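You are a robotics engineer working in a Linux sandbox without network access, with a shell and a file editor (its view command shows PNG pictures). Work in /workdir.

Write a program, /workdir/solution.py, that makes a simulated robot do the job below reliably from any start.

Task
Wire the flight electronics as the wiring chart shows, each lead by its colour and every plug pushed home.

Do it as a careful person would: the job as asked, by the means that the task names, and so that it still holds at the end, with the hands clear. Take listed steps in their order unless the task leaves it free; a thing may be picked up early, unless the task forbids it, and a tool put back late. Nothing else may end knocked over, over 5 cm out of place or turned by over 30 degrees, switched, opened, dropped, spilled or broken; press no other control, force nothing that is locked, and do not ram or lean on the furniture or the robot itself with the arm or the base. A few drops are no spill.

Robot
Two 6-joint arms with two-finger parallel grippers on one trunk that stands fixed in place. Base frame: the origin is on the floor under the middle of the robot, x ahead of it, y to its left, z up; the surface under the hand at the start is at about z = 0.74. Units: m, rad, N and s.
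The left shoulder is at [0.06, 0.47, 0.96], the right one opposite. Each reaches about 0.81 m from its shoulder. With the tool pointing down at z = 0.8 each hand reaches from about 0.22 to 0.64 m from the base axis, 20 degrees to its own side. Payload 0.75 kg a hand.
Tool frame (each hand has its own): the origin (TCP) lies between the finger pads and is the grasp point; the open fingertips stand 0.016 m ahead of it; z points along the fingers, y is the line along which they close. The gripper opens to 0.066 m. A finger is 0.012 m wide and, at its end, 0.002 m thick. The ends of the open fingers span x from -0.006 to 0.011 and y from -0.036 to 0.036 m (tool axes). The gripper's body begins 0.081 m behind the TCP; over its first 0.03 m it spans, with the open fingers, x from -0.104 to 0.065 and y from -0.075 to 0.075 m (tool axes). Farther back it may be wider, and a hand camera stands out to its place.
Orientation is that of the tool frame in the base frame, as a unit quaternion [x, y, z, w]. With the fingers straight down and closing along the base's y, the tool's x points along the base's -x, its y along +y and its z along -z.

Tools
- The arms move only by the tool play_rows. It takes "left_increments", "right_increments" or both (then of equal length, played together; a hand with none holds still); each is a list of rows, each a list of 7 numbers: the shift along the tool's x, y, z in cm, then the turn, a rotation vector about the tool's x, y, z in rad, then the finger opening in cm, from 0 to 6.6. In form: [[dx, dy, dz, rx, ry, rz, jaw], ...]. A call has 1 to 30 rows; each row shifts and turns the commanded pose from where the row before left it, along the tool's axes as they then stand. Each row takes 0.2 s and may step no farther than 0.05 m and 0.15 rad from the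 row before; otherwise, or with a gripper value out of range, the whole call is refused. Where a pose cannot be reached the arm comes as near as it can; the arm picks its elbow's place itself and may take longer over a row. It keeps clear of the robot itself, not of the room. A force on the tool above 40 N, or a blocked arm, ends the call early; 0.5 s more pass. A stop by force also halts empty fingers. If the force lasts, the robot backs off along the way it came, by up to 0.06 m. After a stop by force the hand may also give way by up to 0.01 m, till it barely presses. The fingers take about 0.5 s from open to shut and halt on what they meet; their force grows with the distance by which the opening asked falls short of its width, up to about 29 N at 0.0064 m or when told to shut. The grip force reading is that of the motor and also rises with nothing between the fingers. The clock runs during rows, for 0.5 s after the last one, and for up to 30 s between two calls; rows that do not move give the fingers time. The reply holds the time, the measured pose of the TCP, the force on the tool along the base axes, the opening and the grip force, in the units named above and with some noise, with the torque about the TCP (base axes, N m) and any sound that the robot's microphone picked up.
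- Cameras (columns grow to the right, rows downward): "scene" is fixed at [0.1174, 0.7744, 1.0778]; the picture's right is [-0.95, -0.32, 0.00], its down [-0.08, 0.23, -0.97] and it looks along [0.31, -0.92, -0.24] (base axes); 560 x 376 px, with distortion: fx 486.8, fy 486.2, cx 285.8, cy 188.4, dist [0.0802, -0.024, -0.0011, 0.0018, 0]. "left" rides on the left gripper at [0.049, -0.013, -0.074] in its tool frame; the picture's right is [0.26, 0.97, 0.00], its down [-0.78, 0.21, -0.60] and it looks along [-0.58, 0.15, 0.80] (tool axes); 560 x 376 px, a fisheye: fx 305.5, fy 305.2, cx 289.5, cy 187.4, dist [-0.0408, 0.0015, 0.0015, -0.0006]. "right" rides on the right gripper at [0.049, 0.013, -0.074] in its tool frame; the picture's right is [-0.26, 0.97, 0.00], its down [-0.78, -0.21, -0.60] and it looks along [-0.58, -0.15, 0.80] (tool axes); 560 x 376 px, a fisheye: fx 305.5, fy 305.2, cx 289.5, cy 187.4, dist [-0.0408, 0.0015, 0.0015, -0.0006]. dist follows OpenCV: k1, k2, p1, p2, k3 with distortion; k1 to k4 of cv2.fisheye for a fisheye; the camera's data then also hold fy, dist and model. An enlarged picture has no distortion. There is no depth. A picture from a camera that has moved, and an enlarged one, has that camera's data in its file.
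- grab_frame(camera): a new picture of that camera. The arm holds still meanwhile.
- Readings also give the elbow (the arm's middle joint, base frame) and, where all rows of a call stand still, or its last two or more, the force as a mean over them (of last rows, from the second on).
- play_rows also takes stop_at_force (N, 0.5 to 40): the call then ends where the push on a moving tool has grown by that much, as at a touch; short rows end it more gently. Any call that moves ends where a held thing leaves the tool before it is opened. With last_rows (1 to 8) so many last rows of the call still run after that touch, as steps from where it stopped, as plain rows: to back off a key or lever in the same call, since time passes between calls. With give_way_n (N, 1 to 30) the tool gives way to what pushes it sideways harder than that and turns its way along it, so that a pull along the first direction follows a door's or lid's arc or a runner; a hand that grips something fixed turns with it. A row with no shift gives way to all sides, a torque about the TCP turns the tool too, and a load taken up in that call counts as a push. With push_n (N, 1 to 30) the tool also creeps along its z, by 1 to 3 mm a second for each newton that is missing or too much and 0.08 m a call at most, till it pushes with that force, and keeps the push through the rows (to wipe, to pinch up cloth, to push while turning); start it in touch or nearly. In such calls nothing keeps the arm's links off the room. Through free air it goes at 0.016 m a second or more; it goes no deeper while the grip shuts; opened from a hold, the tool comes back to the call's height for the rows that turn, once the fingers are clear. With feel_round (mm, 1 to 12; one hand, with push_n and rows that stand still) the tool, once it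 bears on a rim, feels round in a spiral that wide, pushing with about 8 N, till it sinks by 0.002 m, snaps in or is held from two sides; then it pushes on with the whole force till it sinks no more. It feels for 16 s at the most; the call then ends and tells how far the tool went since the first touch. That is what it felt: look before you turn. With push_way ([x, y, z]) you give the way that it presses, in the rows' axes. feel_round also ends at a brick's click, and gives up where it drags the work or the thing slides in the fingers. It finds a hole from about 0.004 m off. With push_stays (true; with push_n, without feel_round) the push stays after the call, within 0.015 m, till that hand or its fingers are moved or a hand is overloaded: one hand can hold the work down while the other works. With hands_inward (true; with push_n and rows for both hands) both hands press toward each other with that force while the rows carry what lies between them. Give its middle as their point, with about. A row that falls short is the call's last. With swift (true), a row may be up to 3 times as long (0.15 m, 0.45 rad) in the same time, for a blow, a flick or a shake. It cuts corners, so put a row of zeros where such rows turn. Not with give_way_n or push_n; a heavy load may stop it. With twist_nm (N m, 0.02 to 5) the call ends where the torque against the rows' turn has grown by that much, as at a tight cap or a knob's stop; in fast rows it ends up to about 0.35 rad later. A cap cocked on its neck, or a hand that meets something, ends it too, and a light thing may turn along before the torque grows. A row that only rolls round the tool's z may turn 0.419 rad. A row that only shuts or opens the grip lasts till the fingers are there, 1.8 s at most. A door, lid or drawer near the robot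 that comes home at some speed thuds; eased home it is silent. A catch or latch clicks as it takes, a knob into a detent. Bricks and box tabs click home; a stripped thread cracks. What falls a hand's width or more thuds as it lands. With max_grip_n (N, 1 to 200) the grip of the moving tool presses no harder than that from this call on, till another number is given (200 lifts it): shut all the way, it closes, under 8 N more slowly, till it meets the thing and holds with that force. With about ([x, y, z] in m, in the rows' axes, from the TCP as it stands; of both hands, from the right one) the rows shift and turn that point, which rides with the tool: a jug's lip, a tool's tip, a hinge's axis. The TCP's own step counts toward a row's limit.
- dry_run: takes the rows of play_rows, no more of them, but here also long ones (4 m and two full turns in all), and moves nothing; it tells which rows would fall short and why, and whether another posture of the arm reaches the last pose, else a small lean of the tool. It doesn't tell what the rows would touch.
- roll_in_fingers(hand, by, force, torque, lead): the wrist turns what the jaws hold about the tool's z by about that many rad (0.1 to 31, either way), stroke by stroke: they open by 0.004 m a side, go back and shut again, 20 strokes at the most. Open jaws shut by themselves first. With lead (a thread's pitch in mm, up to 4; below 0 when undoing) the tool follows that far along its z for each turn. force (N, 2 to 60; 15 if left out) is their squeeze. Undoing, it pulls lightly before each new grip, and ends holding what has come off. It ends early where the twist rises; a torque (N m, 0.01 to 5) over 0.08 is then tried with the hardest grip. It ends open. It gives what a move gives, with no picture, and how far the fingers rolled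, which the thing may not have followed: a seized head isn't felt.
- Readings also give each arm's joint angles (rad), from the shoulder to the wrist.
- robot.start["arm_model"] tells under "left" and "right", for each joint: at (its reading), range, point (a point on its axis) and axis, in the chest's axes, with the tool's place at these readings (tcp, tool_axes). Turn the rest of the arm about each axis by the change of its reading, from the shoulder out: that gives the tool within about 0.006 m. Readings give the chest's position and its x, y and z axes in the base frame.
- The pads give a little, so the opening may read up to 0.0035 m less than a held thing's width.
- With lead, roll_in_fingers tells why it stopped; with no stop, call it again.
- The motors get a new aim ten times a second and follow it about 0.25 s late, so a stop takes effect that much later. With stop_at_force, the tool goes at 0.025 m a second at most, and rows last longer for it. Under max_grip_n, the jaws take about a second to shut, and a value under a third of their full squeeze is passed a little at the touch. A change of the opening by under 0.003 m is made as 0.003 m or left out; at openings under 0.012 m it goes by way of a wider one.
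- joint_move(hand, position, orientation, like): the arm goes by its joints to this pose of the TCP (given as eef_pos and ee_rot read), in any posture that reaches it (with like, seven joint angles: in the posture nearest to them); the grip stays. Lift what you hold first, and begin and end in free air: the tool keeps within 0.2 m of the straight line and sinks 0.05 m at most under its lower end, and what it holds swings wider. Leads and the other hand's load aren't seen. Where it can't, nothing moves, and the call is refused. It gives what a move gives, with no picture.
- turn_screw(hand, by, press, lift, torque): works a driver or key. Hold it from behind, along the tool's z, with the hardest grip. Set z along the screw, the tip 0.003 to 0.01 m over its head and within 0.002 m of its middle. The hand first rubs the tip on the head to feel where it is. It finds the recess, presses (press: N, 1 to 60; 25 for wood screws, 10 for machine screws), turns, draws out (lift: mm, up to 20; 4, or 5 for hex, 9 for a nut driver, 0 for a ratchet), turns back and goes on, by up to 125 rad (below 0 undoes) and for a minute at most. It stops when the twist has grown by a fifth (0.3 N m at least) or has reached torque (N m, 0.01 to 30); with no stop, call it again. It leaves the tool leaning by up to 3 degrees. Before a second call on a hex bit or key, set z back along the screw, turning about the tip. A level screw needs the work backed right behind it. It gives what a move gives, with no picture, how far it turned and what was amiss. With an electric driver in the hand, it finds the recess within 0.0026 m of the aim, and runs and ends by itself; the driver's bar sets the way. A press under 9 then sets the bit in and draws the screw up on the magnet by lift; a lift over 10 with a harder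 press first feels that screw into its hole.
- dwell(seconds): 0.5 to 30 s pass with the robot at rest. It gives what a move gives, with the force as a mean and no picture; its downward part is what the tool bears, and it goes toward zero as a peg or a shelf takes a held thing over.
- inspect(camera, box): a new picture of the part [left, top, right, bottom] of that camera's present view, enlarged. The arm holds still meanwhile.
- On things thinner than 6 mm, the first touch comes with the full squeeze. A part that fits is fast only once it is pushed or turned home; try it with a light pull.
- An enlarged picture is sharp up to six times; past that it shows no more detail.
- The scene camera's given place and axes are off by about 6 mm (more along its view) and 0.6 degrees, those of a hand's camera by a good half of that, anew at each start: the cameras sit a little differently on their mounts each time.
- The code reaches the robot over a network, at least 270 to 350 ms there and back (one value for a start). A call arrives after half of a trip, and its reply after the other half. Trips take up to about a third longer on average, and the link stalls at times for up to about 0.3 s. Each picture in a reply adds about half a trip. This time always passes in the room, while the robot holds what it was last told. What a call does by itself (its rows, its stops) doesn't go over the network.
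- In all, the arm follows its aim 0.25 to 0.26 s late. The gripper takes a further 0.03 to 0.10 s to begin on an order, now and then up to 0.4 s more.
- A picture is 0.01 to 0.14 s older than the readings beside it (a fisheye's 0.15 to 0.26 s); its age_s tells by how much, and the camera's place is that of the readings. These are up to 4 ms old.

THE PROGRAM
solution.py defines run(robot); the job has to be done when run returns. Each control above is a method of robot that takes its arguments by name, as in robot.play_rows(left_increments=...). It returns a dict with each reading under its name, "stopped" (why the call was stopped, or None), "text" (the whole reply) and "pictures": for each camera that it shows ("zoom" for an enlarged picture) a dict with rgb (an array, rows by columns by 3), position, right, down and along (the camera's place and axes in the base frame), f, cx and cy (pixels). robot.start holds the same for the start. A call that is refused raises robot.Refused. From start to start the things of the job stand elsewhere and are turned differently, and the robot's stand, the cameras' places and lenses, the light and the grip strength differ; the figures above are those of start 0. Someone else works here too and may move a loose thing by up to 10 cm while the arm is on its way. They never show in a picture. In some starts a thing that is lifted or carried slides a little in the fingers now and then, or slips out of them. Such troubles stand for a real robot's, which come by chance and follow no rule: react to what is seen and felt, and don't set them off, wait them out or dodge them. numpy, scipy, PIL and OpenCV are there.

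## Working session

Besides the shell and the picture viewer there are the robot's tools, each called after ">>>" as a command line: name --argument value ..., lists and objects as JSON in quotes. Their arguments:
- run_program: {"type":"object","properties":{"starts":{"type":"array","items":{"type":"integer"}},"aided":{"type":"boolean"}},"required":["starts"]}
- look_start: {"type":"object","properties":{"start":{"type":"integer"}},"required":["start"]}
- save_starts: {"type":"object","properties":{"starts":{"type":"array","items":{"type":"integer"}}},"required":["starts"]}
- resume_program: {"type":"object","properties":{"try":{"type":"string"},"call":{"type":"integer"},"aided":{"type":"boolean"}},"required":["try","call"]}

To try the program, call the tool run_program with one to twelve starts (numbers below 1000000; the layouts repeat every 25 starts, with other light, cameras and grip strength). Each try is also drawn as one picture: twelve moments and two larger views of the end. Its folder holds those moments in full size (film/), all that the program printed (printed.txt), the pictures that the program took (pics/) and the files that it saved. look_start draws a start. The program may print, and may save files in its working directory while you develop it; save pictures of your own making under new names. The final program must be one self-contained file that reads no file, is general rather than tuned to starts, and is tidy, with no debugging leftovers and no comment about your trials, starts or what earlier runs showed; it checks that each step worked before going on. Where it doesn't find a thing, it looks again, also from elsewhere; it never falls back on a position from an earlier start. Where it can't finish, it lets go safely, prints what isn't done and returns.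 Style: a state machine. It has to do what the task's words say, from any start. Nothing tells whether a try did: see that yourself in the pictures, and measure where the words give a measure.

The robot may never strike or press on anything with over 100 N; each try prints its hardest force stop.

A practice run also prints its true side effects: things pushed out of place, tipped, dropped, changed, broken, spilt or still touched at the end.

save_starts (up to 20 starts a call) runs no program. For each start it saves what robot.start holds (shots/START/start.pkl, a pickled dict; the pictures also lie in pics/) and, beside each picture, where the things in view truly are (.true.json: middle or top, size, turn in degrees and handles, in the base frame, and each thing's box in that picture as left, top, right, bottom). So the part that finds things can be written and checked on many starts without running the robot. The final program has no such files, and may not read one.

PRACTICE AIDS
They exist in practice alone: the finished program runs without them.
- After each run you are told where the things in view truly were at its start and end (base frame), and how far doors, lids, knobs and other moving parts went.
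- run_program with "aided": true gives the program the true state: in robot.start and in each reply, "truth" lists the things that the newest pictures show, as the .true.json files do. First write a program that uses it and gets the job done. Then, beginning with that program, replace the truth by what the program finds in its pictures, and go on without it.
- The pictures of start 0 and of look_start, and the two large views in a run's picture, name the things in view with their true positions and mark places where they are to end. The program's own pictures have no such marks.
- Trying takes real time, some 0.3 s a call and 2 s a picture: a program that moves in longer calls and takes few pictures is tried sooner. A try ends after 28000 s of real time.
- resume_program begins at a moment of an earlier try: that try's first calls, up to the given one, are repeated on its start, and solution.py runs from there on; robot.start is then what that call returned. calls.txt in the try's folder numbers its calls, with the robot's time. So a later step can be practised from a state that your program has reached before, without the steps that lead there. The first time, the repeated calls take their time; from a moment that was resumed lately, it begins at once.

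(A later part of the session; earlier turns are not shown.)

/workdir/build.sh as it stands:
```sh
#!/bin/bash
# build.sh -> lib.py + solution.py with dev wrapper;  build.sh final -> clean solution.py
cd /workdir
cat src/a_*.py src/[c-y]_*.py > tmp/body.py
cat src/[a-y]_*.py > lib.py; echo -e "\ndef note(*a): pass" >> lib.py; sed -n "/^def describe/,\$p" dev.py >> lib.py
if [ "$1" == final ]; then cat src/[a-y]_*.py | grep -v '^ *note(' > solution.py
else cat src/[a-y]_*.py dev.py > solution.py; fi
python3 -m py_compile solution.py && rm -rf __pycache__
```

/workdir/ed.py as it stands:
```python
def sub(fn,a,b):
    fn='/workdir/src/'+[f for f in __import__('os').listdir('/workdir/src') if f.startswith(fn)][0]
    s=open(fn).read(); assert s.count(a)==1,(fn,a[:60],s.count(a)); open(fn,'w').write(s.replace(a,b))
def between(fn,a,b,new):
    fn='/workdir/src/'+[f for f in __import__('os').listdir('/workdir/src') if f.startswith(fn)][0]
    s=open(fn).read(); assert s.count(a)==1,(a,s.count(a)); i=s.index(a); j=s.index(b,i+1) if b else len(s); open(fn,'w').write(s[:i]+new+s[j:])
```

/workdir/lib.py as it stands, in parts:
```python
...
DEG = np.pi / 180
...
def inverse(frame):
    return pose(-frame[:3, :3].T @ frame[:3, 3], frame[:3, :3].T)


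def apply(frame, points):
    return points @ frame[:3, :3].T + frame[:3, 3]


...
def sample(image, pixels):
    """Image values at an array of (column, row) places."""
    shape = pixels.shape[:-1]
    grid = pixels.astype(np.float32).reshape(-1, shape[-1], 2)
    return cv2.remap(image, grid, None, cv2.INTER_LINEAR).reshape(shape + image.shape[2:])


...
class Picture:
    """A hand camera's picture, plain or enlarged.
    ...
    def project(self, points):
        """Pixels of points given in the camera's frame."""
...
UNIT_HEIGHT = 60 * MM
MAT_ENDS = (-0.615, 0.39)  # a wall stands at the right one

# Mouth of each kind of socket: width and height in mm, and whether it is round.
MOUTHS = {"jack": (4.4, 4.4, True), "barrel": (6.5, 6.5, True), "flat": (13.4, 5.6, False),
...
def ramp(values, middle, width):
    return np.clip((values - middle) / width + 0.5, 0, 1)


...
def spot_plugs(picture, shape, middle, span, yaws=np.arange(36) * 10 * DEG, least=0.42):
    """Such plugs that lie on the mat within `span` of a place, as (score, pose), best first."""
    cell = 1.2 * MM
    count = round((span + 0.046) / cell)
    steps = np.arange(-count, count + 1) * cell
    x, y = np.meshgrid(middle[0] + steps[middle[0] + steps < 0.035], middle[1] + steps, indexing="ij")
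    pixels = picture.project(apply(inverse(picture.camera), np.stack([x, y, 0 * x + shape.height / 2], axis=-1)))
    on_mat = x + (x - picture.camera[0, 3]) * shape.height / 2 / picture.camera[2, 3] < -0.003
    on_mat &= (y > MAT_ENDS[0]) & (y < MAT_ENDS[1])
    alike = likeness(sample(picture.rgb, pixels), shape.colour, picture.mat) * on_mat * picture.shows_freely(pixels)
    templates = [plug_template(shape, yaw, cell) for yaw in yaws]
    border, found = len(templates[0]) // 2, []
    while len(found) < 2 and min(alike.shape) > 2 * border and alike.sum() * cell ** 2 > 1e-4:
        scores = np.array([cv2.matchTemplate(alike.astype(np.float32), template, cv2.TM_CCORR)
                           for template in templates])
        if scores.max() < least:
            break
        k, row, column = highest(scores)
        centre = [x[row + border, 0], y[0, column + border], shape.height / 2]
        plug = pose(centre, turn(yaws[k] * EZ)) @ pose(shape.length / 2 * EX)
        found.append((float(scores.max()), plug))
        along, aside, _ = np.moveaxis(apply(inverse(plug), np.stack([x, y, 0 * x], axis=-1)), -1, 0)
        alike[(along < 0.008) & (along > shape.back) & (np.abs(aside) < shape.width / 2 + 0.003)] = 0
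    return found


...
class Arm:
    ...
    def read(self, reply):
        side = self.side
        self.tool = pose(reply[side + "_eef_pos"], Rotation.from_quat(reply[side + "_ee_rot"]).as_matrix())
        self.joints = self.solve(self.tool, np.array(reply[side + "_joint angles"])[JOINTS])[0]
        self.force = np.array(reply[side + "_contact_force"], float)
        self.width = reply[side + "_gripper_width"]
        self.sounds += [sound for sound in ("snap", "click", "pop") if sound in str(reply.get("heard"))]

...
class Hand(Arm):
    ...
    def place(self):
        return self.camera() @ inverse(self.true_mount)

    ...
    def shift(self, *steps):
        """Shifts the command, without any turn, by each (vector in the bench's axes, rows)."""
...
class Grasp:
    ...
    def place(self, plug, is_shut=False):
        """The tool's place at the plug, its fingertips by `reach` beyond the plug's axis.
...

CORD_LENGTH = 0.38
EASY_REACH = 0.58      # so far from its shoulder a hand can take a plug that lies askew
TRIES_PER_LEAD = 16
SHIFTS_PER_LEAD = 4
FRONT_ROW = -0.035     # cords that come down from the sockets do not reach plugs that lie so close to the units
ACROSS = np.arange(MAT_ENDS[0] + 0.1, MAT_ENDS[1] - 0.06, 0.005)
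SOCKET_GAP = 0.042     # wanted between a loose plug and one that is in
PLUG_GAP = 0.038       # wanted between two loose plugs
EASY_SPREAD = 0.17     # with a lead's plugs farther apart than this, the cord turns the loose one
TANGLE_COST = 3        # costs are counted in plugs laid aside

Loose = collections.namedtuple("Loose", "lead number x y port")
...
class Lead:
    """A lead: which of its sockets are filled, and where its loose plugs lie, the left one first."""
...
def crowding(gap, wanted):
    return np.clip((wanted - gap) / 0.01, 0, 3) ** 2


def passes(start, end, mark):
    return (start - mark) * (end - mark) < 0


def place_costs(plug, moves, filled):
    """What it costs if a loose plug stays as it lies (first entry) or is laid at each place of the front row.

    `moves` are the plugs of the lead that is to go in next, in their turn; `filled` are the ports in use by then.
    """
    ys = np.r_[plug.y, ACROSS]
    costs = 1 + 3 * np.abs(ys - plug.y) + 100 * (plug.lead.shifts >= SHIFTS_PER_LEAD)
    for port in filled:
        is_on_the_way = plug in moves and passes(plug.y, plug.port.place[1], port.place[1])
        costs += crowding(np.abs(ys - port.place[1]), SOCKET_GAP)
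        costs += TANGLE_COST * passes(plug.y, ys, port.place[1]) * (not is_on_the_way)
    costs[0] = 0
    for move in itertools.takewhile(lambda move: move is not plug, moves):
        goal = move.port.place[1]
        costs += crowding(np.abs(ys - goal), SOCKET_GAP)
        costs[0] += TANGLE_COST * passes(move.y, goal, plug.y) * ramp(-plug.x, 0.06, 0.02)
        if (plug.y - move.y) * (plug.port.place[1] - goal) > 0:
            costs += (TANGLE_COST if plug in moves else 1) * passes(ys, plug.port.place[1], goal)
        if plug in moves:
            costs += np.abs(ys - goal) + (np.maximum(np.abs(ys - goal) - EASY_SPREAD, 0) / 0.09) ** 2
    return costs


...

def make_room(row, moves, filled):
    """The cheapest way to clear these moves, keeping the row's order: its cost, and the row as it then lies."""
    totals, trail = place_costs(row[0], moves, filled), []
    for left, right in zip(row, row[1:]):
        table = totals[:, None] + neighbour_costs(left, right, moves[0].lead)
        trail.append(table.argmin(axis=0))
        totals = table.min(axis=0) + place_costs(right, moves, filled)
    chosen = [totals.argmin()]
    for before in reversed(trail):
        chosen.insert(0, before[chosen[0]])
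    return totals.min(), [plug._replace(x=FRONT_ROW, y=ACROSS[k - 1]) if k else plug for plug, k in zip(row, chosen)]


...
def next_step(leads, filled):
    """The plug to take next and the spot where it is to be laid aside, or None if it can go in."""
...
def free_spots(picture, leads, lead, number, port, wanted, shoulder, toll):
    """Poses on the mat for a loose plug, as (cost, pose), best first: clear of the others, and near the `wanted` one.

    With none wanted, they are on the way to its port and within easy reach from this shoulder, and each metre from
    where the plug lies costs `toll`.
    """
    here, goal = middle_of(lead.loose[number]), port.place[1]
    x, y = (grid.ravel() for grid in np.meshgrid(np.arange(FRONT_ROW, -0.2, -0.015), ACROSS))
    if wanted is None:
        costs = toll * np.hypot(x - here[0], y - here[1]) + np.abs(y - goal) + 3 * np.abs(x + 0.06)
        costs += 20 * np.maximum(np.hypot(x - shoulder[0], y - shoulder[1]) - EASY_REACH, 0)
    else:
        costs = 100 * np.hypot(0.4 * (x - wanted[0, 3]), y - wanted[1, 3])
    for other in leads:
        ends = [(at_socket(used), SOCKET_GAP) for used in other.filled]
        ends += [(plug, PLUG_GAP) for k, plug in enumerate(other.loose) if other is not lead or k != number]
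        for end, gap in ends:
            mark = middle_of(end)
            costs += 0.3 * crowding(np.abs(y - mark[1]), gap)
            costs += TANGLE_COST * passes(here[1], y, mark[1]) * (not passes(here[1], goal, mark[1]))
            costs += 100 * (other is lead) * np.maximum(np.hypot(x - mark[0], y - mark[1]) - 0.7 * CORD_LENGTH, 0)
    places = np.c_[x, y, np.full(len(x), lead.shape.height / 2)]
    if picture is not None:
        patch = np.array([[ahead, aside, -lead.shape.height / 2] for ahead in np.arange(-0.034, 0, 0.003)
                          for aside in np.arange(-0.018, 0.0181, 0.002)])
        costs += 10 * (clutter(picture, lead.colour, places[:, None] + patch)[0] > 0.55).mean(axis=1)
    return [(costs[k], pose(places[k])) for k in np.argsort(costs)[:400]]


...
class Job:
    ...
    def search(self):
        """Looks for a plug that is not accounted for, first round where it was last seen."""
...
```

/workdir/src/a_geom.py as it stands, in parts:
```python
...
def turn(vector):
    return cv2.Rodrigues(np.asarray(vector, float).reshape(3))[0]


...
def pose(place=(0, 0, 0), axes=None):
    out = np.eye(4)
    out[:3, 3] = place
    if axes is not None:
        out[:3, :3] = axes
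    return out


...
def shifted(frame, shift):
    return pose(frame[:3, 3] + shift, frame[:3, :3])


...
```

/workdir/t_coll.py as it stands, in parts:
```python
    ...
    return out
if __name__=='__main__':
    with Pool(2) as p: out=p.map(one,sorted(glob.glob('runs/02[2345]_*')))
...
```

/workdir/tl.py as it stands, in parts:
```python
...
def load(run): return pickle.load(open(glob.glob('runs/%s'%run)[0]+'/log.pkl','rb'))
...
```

```bash
cd /workdir && cat > t_bead.py <<'E'
import pickle,time,sys,numpy as np,lib as G
L=pickle.load(open('tmp/layouts.pkl','rb'))
def leads_of(k):
    d=dict(L[k][1]); w=[p for p in d['white'] if p[0]>-300 and -500<p[1]<-100]
    if len(w)==0: w=[(-100,-245,0)]
    if len(w)==1:
        x,y,a=w[0]; mid=(d['red'][1][1]+d['orange'][0][1])/2; s=1 if y<mid else -1; a_=np.radians(a)
        w.append((x-s*55*np.sin(a_),y+s*55*np.cos(a_),a))
    d['white']=sorted(w,key=lambda p:-p[1]); out=[]
    for c in G.WIRING:
        l=G.Lead(c); l.loose=[G.pose([x/1e3,y/1e3,.005],G.turn((a if abs(a)<90 else a-180)*G.DEG*G.EZ))@G.pose(.015*G.EX) for x,y,a in d[c]]; out.append(l)
    return out
if __name__=='__main__':
  rng=np.random.default_rng(0); tot=0
  for k in sorted(L):
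    leads=leads_of(k); out=[]; t=time.time(); n=0
    for it in range(40):
        filled=[p for l in leads for p in l.filled]
        plug,spot=G.next_step(leads,filled)
        if it==0: t=time.time()-t
        if plug is None: break
        l=plug.lead; nm=l.colour[0]+str(l.ports.index(plug.port))
        if spot is None: l.filled.append(plug.port); del l.loose[plug.number]; out.append(nm.upper())
        else: l.shifts+=1; n+=1; l.loose[plug.number]=G.shifted(spot,rng.normal(0,.003,3)*[1,1,0]); out.append('%s:%d>%d'%(nm,plug.y*1e3,round(spot[1,3]*1e3)))
    print(k,'%.1fs'%t,n,' '.join(out)); tot+=n
  print(tot/25)
E
python3 t_bead.py
```

```text
0 0.8s 5 y1:-55>-95 y0:1>-60 R0 R1 w1:-318>-340 w0:-263>-300 O0 O1 W1 W0 Y1 Y0 g0:139>190 B1 B0 G1 G0
1 0.9s 8 b1:203>155 b0:262>195 G0 G1 o1:-402>-475 o0:-347>-300 r1:-192>-190 W1 W0 y1:-54>-95 y0:0>-60 B1 B0 R0 R1 o0:-299>-215 O1 O0 Y1 Y0
2 0.9s 6 g0:112>105 g1:56>65 B1 B0 G0 G1 y1:-97>-95 y0:-43>-60 R0 R1 w1:-322>-340 w0:-266>-300 O0 O1 W1 W0 Y1 Y0
3 0.8s 6 b1:200>160 b0:248>195 G1 G0 y1:-35>-95 y0:21>-60 B1 B0 R0 R1 w1:-289>-340 w0:-238>-300 O0 O1 W1 W0 Y1 Y0
4 1.3s 8 o1:-477>-515 o0:-422>-475 W1 W0 y1:-42>-105 r1:-213>-215 r0:-160>-160 Y0 Y1 R0 R1 b1:197>155 b0:252>195 G1 G0 B1 B0 o0:-468>-215 O1 O0
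5 0.9s 5 g0:86>105 g1:32>65 B1 B0 G1 G0 y1:-109>-95 R0 R1 w1:-326>-340 w0:-270>-300 O0 O1 W1 W0 Y0 Y1
6 0.8s 7 b0:280>320 b1:225>280 G1 G0 y1:-46>-95 y0:9>-60 R0 R1 w1:-326>-340 w0:-274>-300 O0 O1 W1 W0 Y1 Y0 b1:282>105 B0 B1
7 0.8s 5 b1:191>160 b0:241>200 G1 G0 B1 B0 w1:-281>-325 w0:-233>-295 r1:-174>-220 O0 O1 W1 W0 Y0 Y1 R0 R1
8 0.9s 7 y1:-43>-95 y0:7>-60 R0 R1 g1:83>65 g0:139>105 B1 B0 G1 G0 o0:-347>-370 w1:-305>-335 w0:-248>-300 O0 O1 W1 W0 Y1 Y0
9 0.8s 6 b1:206>155 b0:260>195 G1 G0 y1:-62>-95 y0:10>-65 B1 B0 R0 R1 w1:-291>-340 w0:-236>-300 O0 O1 W1 W0 Y0 Y1
10 0.9s 7 r1:-149>-185 r0:-100>-145 y1:-67>-105 w1:-342>-375 w0:-293>-340 Y0 Y1 R0 R1 O0 O1 W1 W0 g0:77>105 g1:22>65 B1 B0 G1 G0
11 0.8s 5 y1:-70>-95 y0:-13>-55 R0 R1 w1:-289>-340 w0:-235>-300 O0 O1 W1 W0 Y1 Y0 g1:41>55 B1 B0 G0 G1
12 1.0s 8 b1:174>155 b0:230>195 G1 G0 B1 B0 o1:-475>-515 o0:-422>-475 W1 W0 r0:-145>-145 y1:-78>-105 r1:-201>-200 Y0 Y1 R0 R1 o0:-478>-215 O1 O0
13 0.9s 5 g0:132>185 B1 B0 G1 G0 y1:-88>-95 y0:-35>-60 R0 R1 w1:-288>-340 w0:-234>-300 O0 O1 W1 W0 Y0 Y1
14 0.8s 3 y1:-50>-95 y0:7>-60 R0 R1 O0 O1 W1 W0 Y1 Y0 g0:136>110 B1 B0 G1 G0
15 0.8s 7 g0:83>105 g1:36>65 B1 B0 G1 G0 o1:-485>-515 o0:-430>-475 W1 W0 y1:-81>-95 y0:-24>-60 R0 R1 Y0 Y1 o0:-476>-215 O1 O0
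16 0.8s 4 w1:-307>-340 w0:-265>-300 r1:-169>-145 O0 O1 W1 W0 Y0 Y1 R1 R0 g1:64>65 B1 B0 G1 G0
17 0.7s 6 b1:194>155 b0:248>195 G1 G0 y1:-50>-95 y0:6>-60 B1 B0 R0 R1 w1:-323>-340 w0:-267>-300 O0 O1 W1 W0 Y0 Y1
18 0.7s 5 b0:222>200 G0 G1 B1 B0 y1:-100>-95 y0:-49>-60 R0 R1 w0:-294>-300 w1:-346>-345 O0 O1 W1 W0 Y1 Y0
19 0.7s 5 o1:-340>-390 W1 W0 r1:-164>-145 O0 O1 r0:-112>-105 Y1 Y0 R0 R1 g0:111>105 g1:55>65 B1 B0 G1 G0
20 0.8s 6 b1:178>155 b0:235>195 G1 G0 y1:-50>-95 y0:4>-55 B1 B0 R0 R1 w1:-323>-340 w0:-269>-300 O0 O1 W1 W0 Y1 Y0
21 0.8s 6 g0:81>105 g1:27>65 B1 B0 G1 G0 y1:-87>-95 y0:-35>-60 R0 R1 w1:-322>-335 w0:-271>-300 O0 O1 W1 W0 Y1 Y0
22 0.7s 5 g1:75>60 g0:131>110 B0 B1 G1 G0 y0:-38>-60 R0 R1 w1:-320>-340 w0:-273>-300 O0 O1 W1 W0 Y1 Y0
23 0.7s 7 b1:188>155 b0:235>195 G1 G0 B1 B0 o1:-351>-390 o0:-296>-275 W1 o1:-390>-305 W0 y0:-54>-60 y1:-107>-95 R0 R1 O0 O1 Y1 Y0
24 0.8s 5 g1:82>65 g0:137>105 B1 B0 G1 G0 y0:-29>-60 R0 R1 w1:-310>-340 w0:-256>-300 O0 O1 W1 W0 Y1 Y0
5.88
```

```bash
cd /workdir && ls shots/7 shots/7/pics | head -20; python3 - <<'E'
import json,glob,pickle,numpy as np
L=pickle.load(open('tmp/layouts.pkl','rb'))
f=glob.glob('shots/7/**/*scene.true.json',recursive=True)[0]
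print(open(f).read()[:700])
E
```

```text
shots/7:
pics
start.pkl

shots/7/pics:
000_left.json
000_left.png
000_left.true.json
000_right.json
000_right.png
000_right.true.json
000_scene.json
000_scene.png
000_scene.true.json
{"time_s": 0.0, "things": [{"name": "green lead", "centre": [0.354, 0.087, 0.742], "corners": [[0.453, 0.058, 0.745], [0.453, 0.114, 0.745], [0.275, 0.108, 0.742], [0.28, 0.064, 0.742]], "top_z": 0.745, "box": [253, 244, 349, 279]}, {"name": "green plug", "centre": [0.477, 0.114, 0.745], "size": [0.011, 0.011, 0.052], "yaw": -90.0, "tilt": 90, "foot_top_z": [0.74, 0.751], "box": [227, 259, 253, 267]}, {"name": "green plug", "centre": [0.477, 0.058, 0.745], "size": [0.011, 0.011, 0.052], "yaw": -90.0, "tilt": 90, "foot_top_z": [0.74, 0.751], "box": [236, 240, 260, 247]}, {"name": "blue lead", "centre": [0.351, 0.255, 0.742], "corners": [[0.451, 0.236, 0.745], [0.294, 0.312, 0.742], [0.275, 0.
```

```bash
cd /workdir && python3 - <<'E'
import json,glob,pickle,numpy as np
L=pickle.load(open('tmp/layouts.pkl','rb'))
for k in sorted(L):
    T={}
    for f in glob.glob('shots/%d/pics/*.true.json'%k):
        for t in json.load(open(f))['things']:
            if t['name'].endswith('plug'): T.setdefault(t['name'].split()[0],set()).add(tuple(t['centre'][:2]))
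    b=L[k][0]; out=[]
    for c,ps in T.items():
        a=np.mean(list(ps),0)*1000-b; m=np.mean([p[:2] for p in L[k][1][c]],0)
        if len(ps)==2 and np.linalg.norm(a-m)>22: out.append('%s %s->%s'%(c,a.round(),m.round()))
    print(k,out,end='; ')
E
ls runs | grep -E "start(7|23|19|1)$"; grep -m6 lying runs/025_start23/trace.txt | cut -c1-330 | tail -2;  grep -m6 lying runs/026_start19/trace.txt | cut -c1-330 | tail -2
```

```text
0 []; 1 []; 2 []; 3 []; 4 []; 5 []; 6 []; 7 []; 8 []; 9 ['green [-76.  94.]->[-110.   78.]', 'red [-142. -162.]->[-162. -177.]']; 10 []; 11 []; 12 []; 13 []; 14 []; 15 []; 16 []; 17 []; 18 []; 19 []; 20 []; 21 []; 22 []; 23 []; 24 []; 002_start1
016_start1
016_start7
017_start1
018_start1
019_start1
020_start1
022_start7
025_start19
025_start23
026_start1
026_start19
19 lying {'green': [(-120, 117, 20), (-99, 65, 20)], 'blue': [(-103, 235, -30), (-135, 188, -30)], 'red': [(-104, -165, 20), (-98, -223, 10)], 'yellow': [(-80, -55, -10), (-86, -107, 0)], 'orange': [(-149, -296, 0), (-144, -351, 10)], 'white': [(-333, 376, 110), (-334, 199, -100)]}
21 lying {'green': [(-119, 117, 20), (-98, 66, 20)], 'blue': [(-103, 235, -30), (-135, 188, -30)], 'red': [(-100, -164, 20), (-96, -222, 10)], 'yellow': [(-81, -54, -10), (-86, -110, -10)], 'orange': [(-144, -351, 10)], 'white': [(-333, 376, 110), (-334, 199, -100)]}
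19 lying {'green': [(-101, 111, -10), (-112, 55, -10)], 'blue': [(-58, 284, 0), (-62, 228, 0)], 'red': [(-72, -112, 30), (-48, -164, 20)], 'yellow': [(-129, -2, 20), (-108, -56, 20)], 'orange': [(-168, -284, 10), (-156, -340, 10)], 'white': [(-329, 257, -100), (-73, -339, 0)]}
21 lying {'green': [(-102, 109, -10), (-112, 54, -10)], 'blue': [(-58, 284, 0), (-62, 228, 0)], 'red': [(-72, -112, 30), (-48, -164, 20)], 'yellow': [(-125, -3, 20), (-108, -56, 20)], 'orange': [(-168, -284, 10), (-156, -340, 10)], 'white': [(-329, 257, -100), (-73, -339, 0)]}
```

```bash
cd /workdir && python3 - <<'E'
import pickle,cv2,numpy as np
T=[]
for r in ['025_start23','026_start19','022_start7','026_start1']:
    s,L=pickle.load(open('runs/%s/log.pkl'%r,'rb'))
    p=list(L[5][2]['pictures'].values())[-1]; im=np.ascontiguousarray(p['rgb'][::-1,::-1,::-1]); cv2.putText(im,r,(3,16),0,0.6,(0,255,255),2); T.append(im)
cv2.imwrite('tmp/a.png',np.vstack([np.hstack(T[:2]),np.hstack(T[2:])]))
E
```

```text
(no output)
```

View /workdir/tmp/a.png

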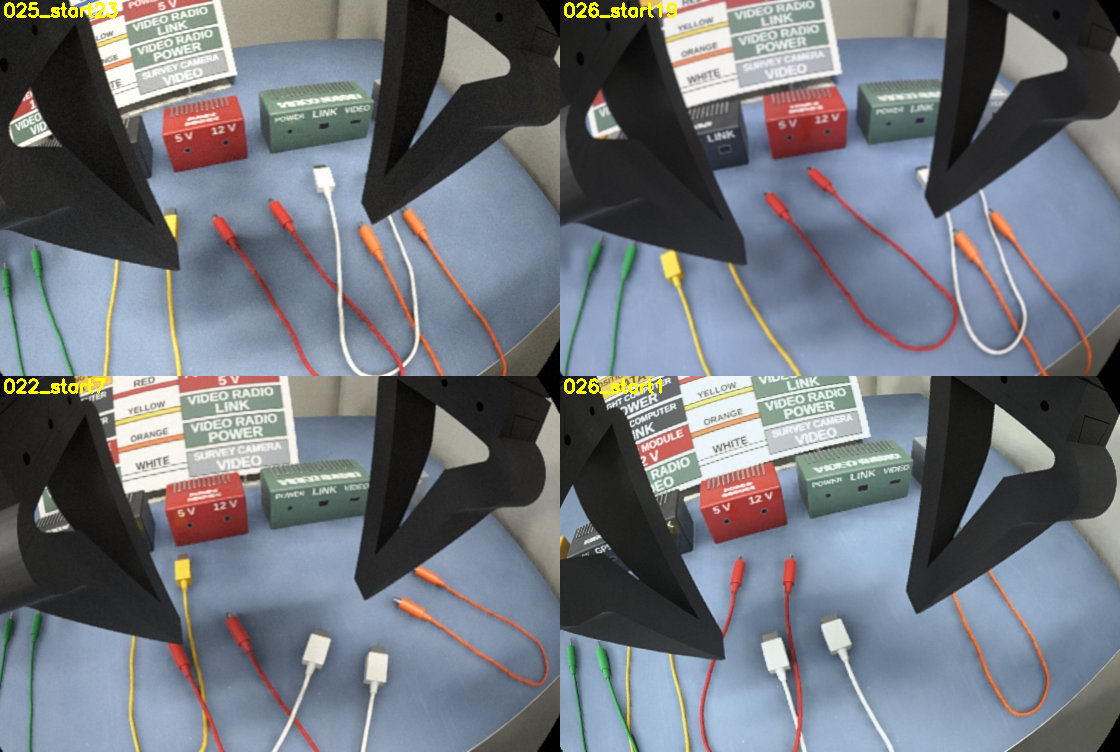

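```bash
cd /workdir && cat > t_fp.py <<'E'
import pickle,re,numpy as np,cv2,lib as G
from lib import *
T=[]
for r in ['025_start23','026_start19','023_start12']:
    s,L=pickle.load(open('runs/%s/log.pkl'%r,'rb')); t=open('runs/%s/trace.txt'%r).read()
    b=np.array(re.search(r'bench \[(.*?)\]',t).group(1).split(),float); bench=pose(b[:3]/1000,turn(b[3:]*DEG))
    row=[]
    for c in (15,9):
        p=Picture(list(L[c-1][2]['pictures'].values())[-1]); cam=inverse(bench)@p.read
        y0=0.15 if c==15 else -0.4
        x,y=np.meshgrid(np.arange(0.02,-0.42,-.002),np.arange(y0+0.35,y0-0.35,-.002),indexing='ij')
        im=np.ascontiguousarray(sample(p.rgb,p.project(apply(inverse(cam),np.stack([x,y,0*x],-1))))[:,:,::-1].astype(np.uint8))
        for g in np.arange(0,-0.42,-0.1): im[int((0.02-g)/.002),::4]=(0,0,255)
        row.append(im)
    T.append(np.hstack(row))
cv2.imwrite('tmp/a.png',np.vstack(T))
E
python3 t_fp.py
```

```text
(no output)
```

View /workdir/tmp/a.png

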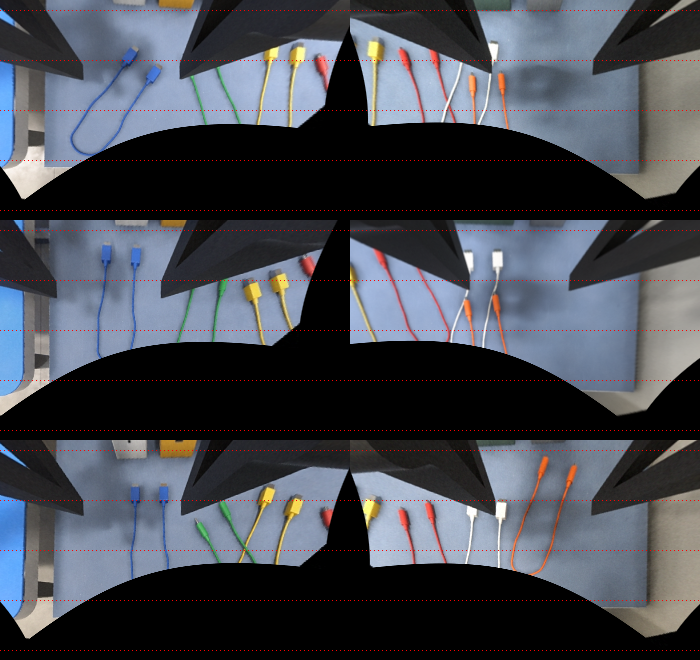

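```bash
cd /workdir && sed -i "s/\['025_start23','026_start19','023_start12'\]/['026_start10','026_start0','020_start5']/" t_fp.py && python3 t_fp.py; cat runs/02[2356]*/trace.txt | grep lying | grep -oE "\(-(2[2-9]|3[0-9])[0-9], -?[0-9]+, -?[0-9]+\)" | sort | uniq | tr '\n' ' ' | cut -c1-1500
```

```text
(-226, -362, 30) (-298, 372, 100) (-327, -102, 100) (-329, -527, 100) (-329, -576, 100) (-329, -595, -100) (-329, -596, -100) (-329, 256, -100) (-329, 257, -100) (-331, -105, 100) (-331, -373, 100) (-331, -589, -100) (-331, 261, -100) (-331, 276, -100) (-332, -586, -100) (-333, -589, -110) (-333, -594, -100) (-333, 351, 110) (-333, 376, 110) (-333, 377, 110) (-334, 199, -100) (-335, 184, 110) 
```

View /workdir/tmp/a.png

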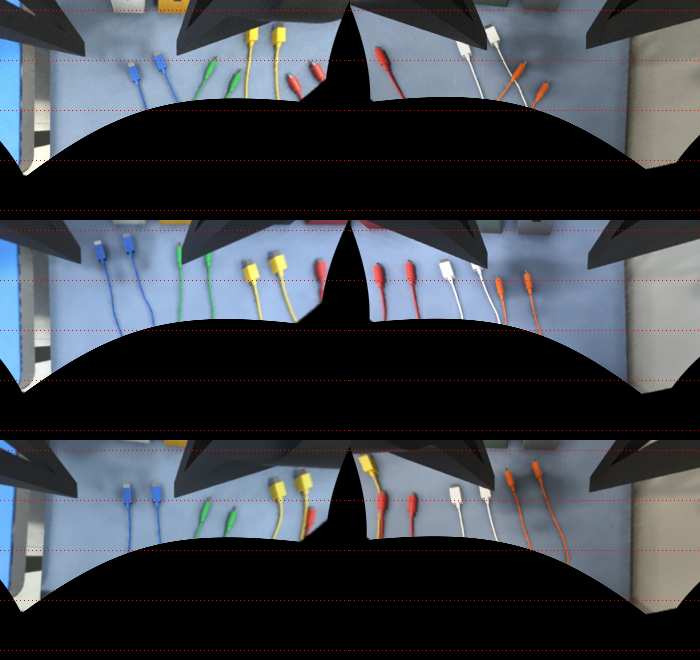

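```bash
cd /workdir && cat > tmp/e2.py <<'E'
from ed import *
sub('c','MAT_ENDS = (-0.615, 0.39)  # a wall stands at the right one\n','MAT_ENDS = (-0.615, 0.39)  # a wall stands at the right one\nMAT_DEPTH = 0.29\n')
sub('d','on_mat &= (y > MAT_ENDS[0]) & (y < MAT_ENDS[1])','on_mat &= (x > -MAT_DEPTH) & (y > MAT_ENDS[0]) & (y < MAT_ENDS[1])')
between('h','def place_costs','def make_room','''def straining(lead, spread):
    """The cost of a loose plug's lying so far to the side of its lead's other end."""
    return spread + (np.maximum(spread - EASY_SPREAD, 0) / 0.09) ** 2 / (1 + lead.shape.is_round)


def hooking(left, right, lefts, rights, lead):
    """The cost of a lead's going in while another's two plugs lie at these places.

    If only one of its sockets comes between them, the two cords may end up hooked together.
    """
    def enclosed(first, second):
        return sum(sign * passes(first, second, port.place[1]) for sign, port in zip((1, -1), lead.ports))

    twist = 2 * enclosed(lefts, rights) - enclosed(left.port.place[1], right.port.place[1])
    return TANGLE_COST * (np.abs(twist) > 1) * (left.lead is right.lead is not lead)


def place_costs(plug, moves, filled):
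    """What it costs if a loose plug stays as it lies (first entry) or is laid at each place of the front row.

    `moves` are the plugs of the lead that is to go in next, in their turn; `filled` are the ports in use by then.
    """
    ys = np.r_[plug.y, ACROSS]
    costs = 1 + 3 * np.abs(ys - plug.y) + 100 * (plug.lead.shifts >= SHIFTS_PER_LEAD)
    for port in plug.lead.ports:
        costs += 0.3 * crowding(np.abs(ys - port.place[1]), SOCKET_GAP) * (port is not plug.port)
    for port in filled:
        is_on_the_way = plug in moves and passes(plug.y, plug.port.place[1], port.place[1])
        costs += crowding(np.abs(ys - port.place[1]), SOCKET_GAP)
        costs += TANGLE_COST * passes(plug.y, ys, port.place[1]) * (not is_on_the_way)
    costs[0] = 0
    for move in itertools.takewhile(lambda move: move is not plug, moves):
        goal = move.port.place[1]
        costs += crowding(np.abs(ys - goal), SOCKET_GAP)
        costs[0] += TANGLE_COST * passes(move.y, goal, plug.y) * ramp(-plug.x, 0.06, 0.02)
        if (plug.y - move.y) * (plug.port.place[1] - goal) > 0:
            costs += (TANGLE_COST if plug in moves else 1) * passes(ys, plug.port.place[1], goal)
        if plug in moves:
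            costs += straining(plug.lead, np.abs(ys - goal))
    return costs


def neighbour_costs(left, right, lead):
    """What each pair of places costs for two loose plugs side by side, where this lead is to go in next."""
    lefts, rights = np.r_[left.y, ACROSS][:, None], np.r_[right.y, ACROSS]
    gaps = lefts - rights
    gaps[0] += min(0.2 * abs(left.x - FRONT_ROW), 0.012)
    gaps[:, 0] += min(0.2 * abs(right.x - FRONT_ROW), 0.012)
    costs = crowding(gaps, PLUG_GAP) + straining(left.lead, np.abs(gaps)) * (left.lead is right.lead)
    costs[0, 0] = 0
    return costs + hooking(left, right, lefts, rights, lead)


''')
sub('h','''    return totals.min(), [plug._replace(x=FRONT_ROW, y=ACROSS[k - 1]) if k else plug for plug, k in zip(row, chosen)]
''','''    row = [plug._replace(x=FRONT_ROW, y=ACROSS[k - 1]) if k else plug for plug, k in zip(row, chosen)]
    apart = [(left, right) for k, left in enumerate(row) for right in row[k + 2:]]
    return totals.min() + sum(hooking(left, right, left.y, right.y, moves[0].lead) for left, right in apart), row
''')
E
PYTHONPATH=. python3 tmp/e2.py; ./build.sh; python3 - <<'E'
import glob,pickle,re,ast
L=pickle.load(open('tmp/layouts.pkl','rb'))
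for k in L:
    w=[p for p in L[k][1]['white'] if p[0]>-300 and -500<p[1]<-100]
    if len(w)==2: continue
    for d in sorted(glob.glob('runs/02[2356]_start%d'%k)):
        for l in open(d+'/trace.txt'):
            if ' lying ' in l:
                w=ast.literal_eval(l.split('lying ')[1]).get('white',[]); w=[p for p in w if p[0]>-290 and p[1]<-100]
                if len(w)==2: break
            if 'grasp' in l and last=='white': break
            if '=====' in l: last=l.split()[2]
        if len(w)==2: L[k][1]['white']=w; break
    print(k,L[k][1]['white'],end='; ')
pickle.dump(L,open('tmp/layouts.pkl','wb'))
E
echo; python3 t_bead.py
```

```text
3 [(-95, -238, -20), (-328, -592, -100)]; 4 [(-77, -256, 10), (-65, -312, 10)]; 11 [(-160, -238, 10), (-150, -292, 10)]; 12 [(-120, -286, -10), (-131, -340, -10)]; 14 [(-63, -308, 10), (-53, -363, 10)]; 16 [(-154, -267, 30), (-123, -314, 30)]; 9 [(-53, -291, 0), (-43, -347, 130)]; 18 [(-114, -291, 20), (-96, -349, 10)]; 19 [(-72, -283, 10), (-73, -339, 0)]; 22 [(-50, -277, -30), (-82, -326, -40)]; 23 [(-59, -280, -10), (-86, -336, -10)]; 24 [(-68, -257, -10), (-81, -311, -10)]; 
0 1.3s 4 y1:-55>-100 y0:1>-65 R0 R1 w0:-263>-290 O0 O1 W1 W0 Y0 Y1 g0:139>190 B1 B0 G1 G0
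1 1.4s 7 o1:-402>-475 o0:-347>-300 r1:-192>-190 W1 W0 y1:-54>-100 y0:0>-65 R0 R1 O0 O1 Y0 Y1 g0:96>105 g1:35>65 B1 B0 G1 G0
2 1.5s 6 g0:112>105 g1:56>65 B1 B0 G1 G0 y1:-97>-100 y0:-43>-65 R0 R1 o1:-420>-515 o0:-365>-475 W1 W0 Y0 Y1 O0 O1
3 1.5s 7 o1:-414>-515 o0:-366>-475 W1 W0 r1:-168>-220 r0:-114>-180 y1:-35>-105 Y0 Y1 R0 R1 g1:77>65 g0:132>105 B1 B0 G1 G0 O0 O1
4 1.4s 6 y1:-42>-100 y0:13>-65 R0 R1 w1:-312>-385 w0:-256>-300 O0 O1 W1 W0 Y0 Y1 g1:65>65 g0:121>105 B1 B0 G1 G0
5 1.4s 5 g0:86>105 g1:32>65 B1 B0 G1 G0 y1:-109>-100 R0 R1 o1:-426>-515 o0:-373>-475 W1 W0 Y0 Y1 O0 O1
6 1.5s 7 o1:-417>-515 o0:-369>-475 W1 W0 r1:-209>-220 y1:-46>-105 r0:-157>-180 Y0 Y1 R0 R1 g1:80>65 g0:131>105 B1 B0 G1 G0 O0 O1
7 1.5s 7 g1:74>65 g0:130>105 B1 B0 G1 G0 o1:-392>-475 r1:-174>-175 o0:-347>-425 w1:-281>-385 w0:-233>-345 Y0 Y1 R0 R1 O0 O1 W1 W0
8 1.4s 6 y1:-43>-100 y0:7>-65 R0 R1 g1:83>65 g0:139>105 B1 B0 G1 G0 o1:-405>-515 o0:-347>-475 W1 W0 Y0 Y1 O0 O1
9 1.4s 4 y1:-62>-100 y0:10>-60 R0 R1 O0 O1 W1 W0 Y0 Y1 g0:102>105 g1:55>65 B1 B0 G1 G0
10 1.3s 5 w0:-293>-300 O0 O1 W1 W0 r1:-149>-140 r0:-100>-105 Y1 Y0 R0 R1 g0:77>105 g1:22>65 B1 B0 G1 G0
11 1.3s 5 y1:-70>-100 y0:-13>-65 R0 R1 o1:-439>-515 o0:-383>-475 W1 W0 Y0 Y1 g1:41>55 B1 B0 G0 G1 O0 O1
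12 1.3s 6 g0:104>105 g1:51>65 B1 B0 G1 G0 y1:-78>-100 y0:-26>-65 R0 R1 w0:-286>-300 w1:-340>-385 O0 O1 W1 W0 Y0 Y1
13 1.3s 5 g0:132>185 B1 B0 G1 G0 y1:-88>-100 y0:-35>-65 R0 R1 w1:-288>-385 w0:-234>-300 O0 O1 W0 W1 Y0 Y1
14 1.3s 4 y1:-50>-100 y0:7>-65 R0 R1 O0 O1 W1 W0 Y0 Y1 g0:136>110 g0:117>110 B1 B0 G1 G0
15 1.3s 6 g0:83>105 g1:36>65 B1 B0 G1 G0 y1:-81>-100 y0:-24>-60 R0 R1 w0:-289>-300 w1:-345>-385 O0 O1 W0 W1 Y1 Y0
16 1.3s 4 o1:-426>-515 o0:-376>-475 W1 W0 r1:-169>-170 Y0 Y1 R1 R0 g1:64>65 B1 B0 G1 G0 O0 O1
17 1.4s 6 y1:-50>-100 y0:6>-65 R0 R1 g1:78>65 g0:131>105 B1 B0 G1 G0 o1:-431>-515 o0:-377>-475 W1 W0 Y0 Y1 O0 O1
18 1.4s 5 b0:222>200 G0 G1 B1 B0 o1:-408>-515 o0:-376>-475 W1 W0 r1:-218>-220 r0:-163>-180 Y0 Y1 R0 R1 O0 O1
19 1.4s 7 o1:-340>-465 r0:-112>-105 w0:-283>-260 o0:-284>-300 W1 W0 r1:-164>-140 O0 O1 Y1 Y0 R0 R1 g0:111>105 g1:55>65 B1 B0 G0 G1
20 1.3s 7 o1:-429>-515 o0:-377>-475 W1 W0 r1:-171>-220 r0:-116>-180 y1:-50>-105 Y0 Y1 R0 R1 g1:67>65 g0:124>105 B1 B0 G1 G0 O0 O1
21 1.4s 6 g0:81>105 g1:27>65 B1 B0 G1 G0 y1:-87>-100 y0:-35>-65 R0 R1 o1:-422>-515 o0:-366>-475 W1 W0 Y0 Y1 O0 O1
22 1.3s 5 g1:75>60 g0:131>110 B0 B1 G1 G0 y0:-38>-60 R0 R1 w1:-326>-375 w0:-277>-300 O0 O1 W1 W0 Y1 Y0
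23 1.4s 7 g1:65>65 g0:117>105 B1 B0 G1 G0 o1:-351>-465 w0:-280>-260 o0:-296>-300 W1 W0 y0:-54>-60 y1:-107>-100 R0 R1 O0 O1 Y0 Y1
24 1.4s 5 g1:82>65 g0:137>105 B1 B0 G1 G0 y0:-29>-60 R0 R1 o1:-440>-515 o0:-388>-475 W1 W0 Y1 Y0 O0 O1
5.68
```

```bash
cd /workdir && cat > tmp/e3.py <<'E'
from ed import *
sub('h','''    return spread + (np.maximum(spread - EASY_SPREAD, 0) / 0.09) ** 2 / (1 + lead.shape.is_round)
''','''    turning = (np.maximum(spread - EASY_SPREAD, 0) / 0.08) ** 2 / (1 + lead.shape.is_round)
    return spread + turning + (np.maximum(spread - WIDEST_SPREAD, 0) / 0.025) ** 2
''')
sub('h','''EASY_SPREAD = 0.17     # with a lead's plugs farther apart than this, the cord turns the loose one
''','''EASY_SPREAD = 0.17     # with a lead's plugs farther apart than this, the cord turns the loose one
WIDEST_SPREAD = 0.28   # and beyond this it drags it along
''')
sub('h','costs += 0.3 * crowding(np.abs(ys - port.place[1]), SOCKET_GAP) * (port is not plug.port)','costs += 0.2 * np.minimum(crowding(np.abs(ys - port.place[1]), SOCKET_GAP), 1) * (port is not plug.port)')
sub('h','costs = 1 + 3 * np.abs(ys - plug.y)','costs = 1 + 5 * np.abs(ys - plug.y)')
sub('h','np.maximum(np.hypot(x - mark[0], y - mark[1]) - 0.7 * CORD_LENGTH, 0)','np.maximum(np.hypot(x - mark[0], y - mark[1]) - WIDEST_SPREAD, 0)')
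sub('h','CORD_LENGTH = 0.38\n','')
E
PYTHONPATH=. python3 tmp/e3.py; grep -n CORD_LENGTH src/*; ./build.sh; python3 t_bead.py
```

```text
0 1.8s 5 y1:-55>-100 y0:1>-65 R0 R1 w1:-318>-340 w0:-263>-300 O0 O1 W1 W0 Y0 Y1 g0:139>190 B1 B0 G1 G0
1 1.9s 7 o1:-402>-475 o0:-347>-300 r1:-192>-190 W1 W0 y1:-54>-100 y0:0>-65 R0 R1 O0 O1 Y0 Y1 g0:96>105 g1:35>65 B1 B0 G1 G0
2 1.9s 6 y1:-97>-100 y0:-43>-65 R0 R1 w1:-322>-340 w0:-266>-300 O0 O1 W1 W0 Y0 Y1 g0:112>105 g1:56>65 B1 B0 G1 G0
3 1.9s 7 y0:21>50 y1:-35>15 R0 R1 w1:-289>-340 w0:-238>-300 O0 O1 W1 W0 y1:11>-100 Y0 Y1 g1:77>65 g0:132>105 B1 B0 G1 G0
4 1.9s 6 b1:197>155 b0:252>195 G1 G0 y1:-42>-100 y0:13>-65 B1 B0 R0 R1 w1:-312>-340 w0:-256>-300 O0 O1 W1 W0 Y0 Y1
5 1.8s 5 y1:-109>-100 R0 R1 w1:-326>-340 w0:-270>-300 O0 O1 W1 W0 Y0 Y1 g0:86>105 g1:32>65 B1 B0 G1 G0
6 1.8s 7 b0:280>320 b1:225>280 G1 G0 y1:-46>-100 y0:9>-65 R0 R1 w1:-326>-340 w0:-274>-300 O0 O1 W1 W0 Y0 Y1 b1:279>105 B0 B1
7 1.8s 6 g1:74>65 g0:130>105 B1 B0 G1 G0 w1:-281>-325 o1:-392>-515 o0:-347>-475 W1 W0 r1:-174>-175 Y0 Y1 R0 R1 O1 O0
8 1.8s 7 y1:-43>-100 y0:7>-65 R0 R1 g1:83>65 g0:139>105 B1 B0 G1 G0 o0:-347>-370 w1:-305>-335 w0:-248>-300 O0 O1 W1 W0 Y0 Y1
9 1.8s 4 y1:-62>-100 y0:10>-60 R0 R1 O0 O1 W1 W0 Y0 Y1 g0:102>105 g1:55>65 B1 B0 G1 G0
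10 1.9s 5 w0:-293>-300 O0 O1 W1 W0 r1:-149>-140 r0:-100>-105 Y1 Y0 R0 R1 g0:77>105 g1:22>60 B1 B0 G0 G1
11 1.9s 5 y1:-70>-100 y0:-13>-65 R0 R1 w1:-292>-340 w0:-238>-300 O0 O1 W1 W0 Y0 Y1 g1:41>55 B1 B0 G0 G1
12 1.9s 6 g0:104>105 g1:51>65 B1 B0 G1 G0 y1:-78>-100 y0:-26>-65 R0 R1 w1:-340>-340 w0:-286>-300 O0 O1 W1 W0 Y0 Y1
13 1.7s 5 g0:132>185 B1 B0 G1 G0 y1:-88>-95 y0:-35>-60 R0 R1 w1:-288>-340 w0:-234>-300 O0 O1 W1 W0 Y1 Y0
14 1.7s 3 y1:-50>-100 y0:7>-60 R0 R1 O0 O1 W1 W0 Y0 Y1 g0:136>110 B1 B0 G1 G0
15 1.8s 7 g0:83>105 g1:36>65 B1 B0 G1 G0 y1:-81>-100 y0:-24>-60 R0 R1 w1:-345>-345 w0:-289>-300 o1:-485>-465 O0 O1 W1 W0 Y1 Y0
16 1.7s 4 w1:-314>-340 w0:-267>-300 r1:-169>-145 O0 O1 W1 W0 Y0 Y1 R1 R0 g1:64>65 B1 B0 G1 G0
17 1.7s 6 y1:-50>-100 y0:6>-65 R0 R1 w1:-323>-340 w0:-267>-300 O0 O1 W1 W0 Y0 Y1 b1:194>155 b0:248>195 G1 G0 B1 B0
18 1.7s 5 b0:222>200 G0 G1 B1 B0 y1:-100>-100 y0:-49>-65 R0 R1 w0:-291>-300 w1:-349>-350 O0 O1 W1 W0 Y0 Y1
19 1.8s 6 y1:-56>-85 y0:-2>-55 R0 R1 g0:111>105 g1:55>65 B1 B0 G1 G0 w0:-283>-220 O0 w0:-224>-300 O1 W1 W0 Y1 Y0
20 1.7s 6 y1:-50>-95 y0:4>-60 R0 R1 w1:-323>-340 w0:-269>-300 O0 O1 W1 W0 Y0 Y1 g1:67>65 g0:124>105 B1 B0 G1 G0
21 1.7s 6 g0:81>105 g1:27>65 B1 B0 G1 G0 y1:-87>-100 y0:-35>-60 R0 R1 w1:-322>-335 w0:-271>-300 O0 O1 W1 W0 Y1 Y0
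22 1.6s 5 g1:75>60 g0:131>110 B0 B1 G1 G0 y0:-38>-60 R0 R1 w1:-326>-340 w0:-277>-300 O0 O1 W1 W0 Y1 Y0
23 1.7s 7 g1:65>65 g0:117>105 B1 B0 G1 G0 y0:-54>-60 y1:-107>-100 R0 R1 w0:-280>-220 w1:-336>-325 O0 w0:-221>-290 O1 W1 W0 Y0 Y1
24 1.8s 5 g1:82>65 g0:137>105 B1 B0 G1 G0 y0:-29>-55 R0 R1 w1:-311>-340 w0:-257>-300 O0 O1 W1 W0 Y1 Y0
5.64
```

```bash
cd /workdir && cat > tmp/e4.py <<'E'
from ed import *
between('h','def neighbour_costs','def make_room','''def neighbour_costs(left, right, lead):
    """What each pair of places costs for two loose plugs side by side, where this lead is to go in next.

    Next to one that stays far back there is only the other's cord, and that follows about half of a shift.
    """
    lefts, rights = np.r_[left.y, ACROSS][:, None], np.r_[right.y, ACROSS]
    gaps, present = lefts - rights, left.y - right.y
    costs = straining(left.lead, np.abs(gaps)) * (left.lead is right.lead)
    for beside, plug in ((gaps[0], left), (gaps[:, 0], right)):
        far_back = max(PLUG_GAP, present + 0.012) + (beside - present) / 2
        beside += (far_back - beside) * ramp(FRONT_ROW - plug.x, 0.06, 0.06)
    costs += crowding(gaps, PLUG_GAP)
    costs[0, 0] = 0
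    return costs + hooking(left, right, lefts, rights, lead)


''')
sub('h','''    costs = 1 + 5 * np.abs(ys - plug.y) + 100 * (plug.lead.shifts >= SHIFTS_PER_LEAD)
''','''    detour = np.abs(ys - plug.y) + np.abs(ys - plug.port.place[1]) - abs(plug.y - plug.port.place[1])
    costs = 1 + 2 * np.abs(ys - plug.y) + 3 * detour + 100 * (plug.lead.shifts >= SHIFTS_PER_LEAD)
''')
E
PYTHONPATH=. python3 tmp/e4.py; ./build.sh; python3 t_bead.py
```

```text
0 1.9s 5 y1:-55>-100 y0:1>-65 R0 R1 w1:-318>-340 w0:-263>-300 O0 O1 W1 W0 Y0 Y1 g0:139>190 B1 B0 G1 G0
1 1.9s 8 r1:-192>-190 o0:-347>-215 o1:-402>-475 w1:-215>-390 W0 W1 y1:-54>-100 y0:0>-65 R0 R1 O1 O0 Y0 Y1 b1:203>105 b0:262>195 G0 G1 B0 B1
2 2.0s 6 b1:214>155 b0:269>195 G1 G0 B1 B0 y1:-97>-100 y0:-43>-60 R0 R1 w1:-322>-340 w0:-266>-300 O0 O1 W1 W0 Y0 Y1
3 2.0s 6 y1:-35>-100 y0:21>-65 R0 R1 w1:-289>-340 w0:-238>-300 O0 O1 W1 W0 Y0 Y1 b1:200>165 b0:248>200 G1 G0 B1 B0
4 2.0s 6 b1:197>155 b0:252>195 G1 G0 y1:-42>-100 y0:13>-65 B1 B0 R0 R1 w1:-312>-385 w0:-256>-300 O0 O1 W0 W1 Y0 Y1
5 2.0s 5 b1:185>105 b0:240>195 G0 G1 B0 B1 y1:-109>-100 R0 R1 w1:-326>-335 w0:-270>-300 O0 O1 W1 W0 Y0 Y1
6 1.9s 6 y1:-46>-100 y0:9>-60 R0 R1 w1:-326>-340 w0:-274>-300 O0 O1 W1 W0 Y0 Y1 b1:225>155 b0:280>195 G1 G0 B1 B0
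7 1.9s 5 r1:-174>-175 w1:-281>-375 w0:-233>-345 Y0 Y1 R0 R1 O0 O1 W1 W0 g1:74>65 g0:130>105 B1 B0 G1 G0
8 1.9s 7 y1:-43>-100 y0:7>-60 R0 R1 g1:83>65 g0:139>105 B1 B0 G1 G0 o0:-347>-370 w1:-305>-335 w0:-248>-300 O0 O1 W1 W0 Y0 Y1
9 1.8s 5 r0:-154>-95 r1:-200>-140 O0 O1 W1 W0 y0:10>-85 Y1 Y0 R1 R0 b1:206>155 b0:260>195 G1 G0 B1 B0
10 1.9s 4 y0:-10>-60 R0 R1 w0:-293>-300 O0 O1 W1 W0 Y1 Y0 g0:77>105 g1:22>65 B1 B0 G1 G0
11 1.8s 6 y1:-70>-100 y0:-13>-65 R0 R1 w1:-292>-340 w0:-238>-300 O0 O1 W1 W0 Y0 Y1 b1:224>155 b0:275>195 G0 G1 B1 B0
12 1.8s 6 b0:230>195 b1:174>105 G1 G0 B1 B0 y1:-78>-100 y0:-26>-65 R0 R1 w0:-286>-300 w1:-340>-385 O0 O1 W1 W0 Y0 Y1
13 1.9s 5 g0:132>185 B1 B0 G1 G0 y1:-88>-95 y0:-35>-60 R0 R1 w1:-288>-385 w0:-234>-300 O0 O1 W0 W1 Y0 Y1
14 1.8s 5 y1:-50>-95 y0:7>-60 R0 R1 O0 O1 W1 W0 Y0 Y1 g0:136>110 b1:202>155 b0:255>195 G1 G0 B1 B0
15 1.8s 7 g0:83>105 g1:36>65 B1 B0 G1 G0 y1:-81>-100 y0:-24>-65 R0 R1 w0:-289>-300 w1:-345>-385 o1:-485>-465 O0 O1 W1 W0 Y0 Y1
16 1.9s 5 r1:-169>-170 w1:-314>-375 w0:-267>-340 Y0 Y1 R1 R0 O0 O1 W1 W0 b1:222>155 b0:279>195 G1 G0 B1 B0
17 1.9s 6 r0:-152>-150 y1:-50>-105 w1:-323>-380 w0:-267>-345 Y0 Y1 R0 R1 O0 O1 W1 W0 b1:194>155 b0:248>195 G1 G0 B1 B0
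18 1.8s 5 g1:38>60 B1 B0 G0 G1 y1:-100>-100 y0:-49>-65 R0 R1 w0:-291>-300 w1:-349>-350 O0 O1 W1 W0 Y0 Y1
19 1.8s 6 b1:228>155 b0:284>195 G1 G0 r0:-112>-130 y1:-56>-95 y0:-2>-60 R0 R1 B1 B0 w0:-283>-295 O0 O1 W1 W0 Y1 Y0
20 1.7s 6 b1:178>160 b0:235>195 G1 G0 y1:-50>-95 y0:4>-60 B1 B0 R0 R1 w1:-323>-340 w0:-269>-300 O0 O1 W1 W0 Y1 Y0
21 1.7s 6 g0:81>105 g1:27>65 B1 B0 G1 G0 y1:-87>-100 y0:-35>-65 R0 R1 w1:-322>-330 w0:-271>-295 O0 O1 W1 W0 Y0 Y1
22 1.8s 5 g0:131>105 g1:75>75 B0 B1 G1 G0 y0:-38>-60 R0 R1 w1:-326>-340 w0:-277>-300 O0 O1 W1 W0 Y1 Y0
23 1.7s 6 b1:188>155 b0:235>195 G1 G0 B1 B0 y0:-54>-60 y1:-107>-100 R0 R1 w1:-336>-335 w0:-280>-295 O0 O1 W1 W0 Y1 Y0
24 1.8s 5 b1:190>160 b0:240>195 G1 G0 B1 B0 y0:-29>-55 R0 R1 w1:-311>-340 w0:-257>-300 O0 O1 W1 W0 Y1 Y0
5.68
```

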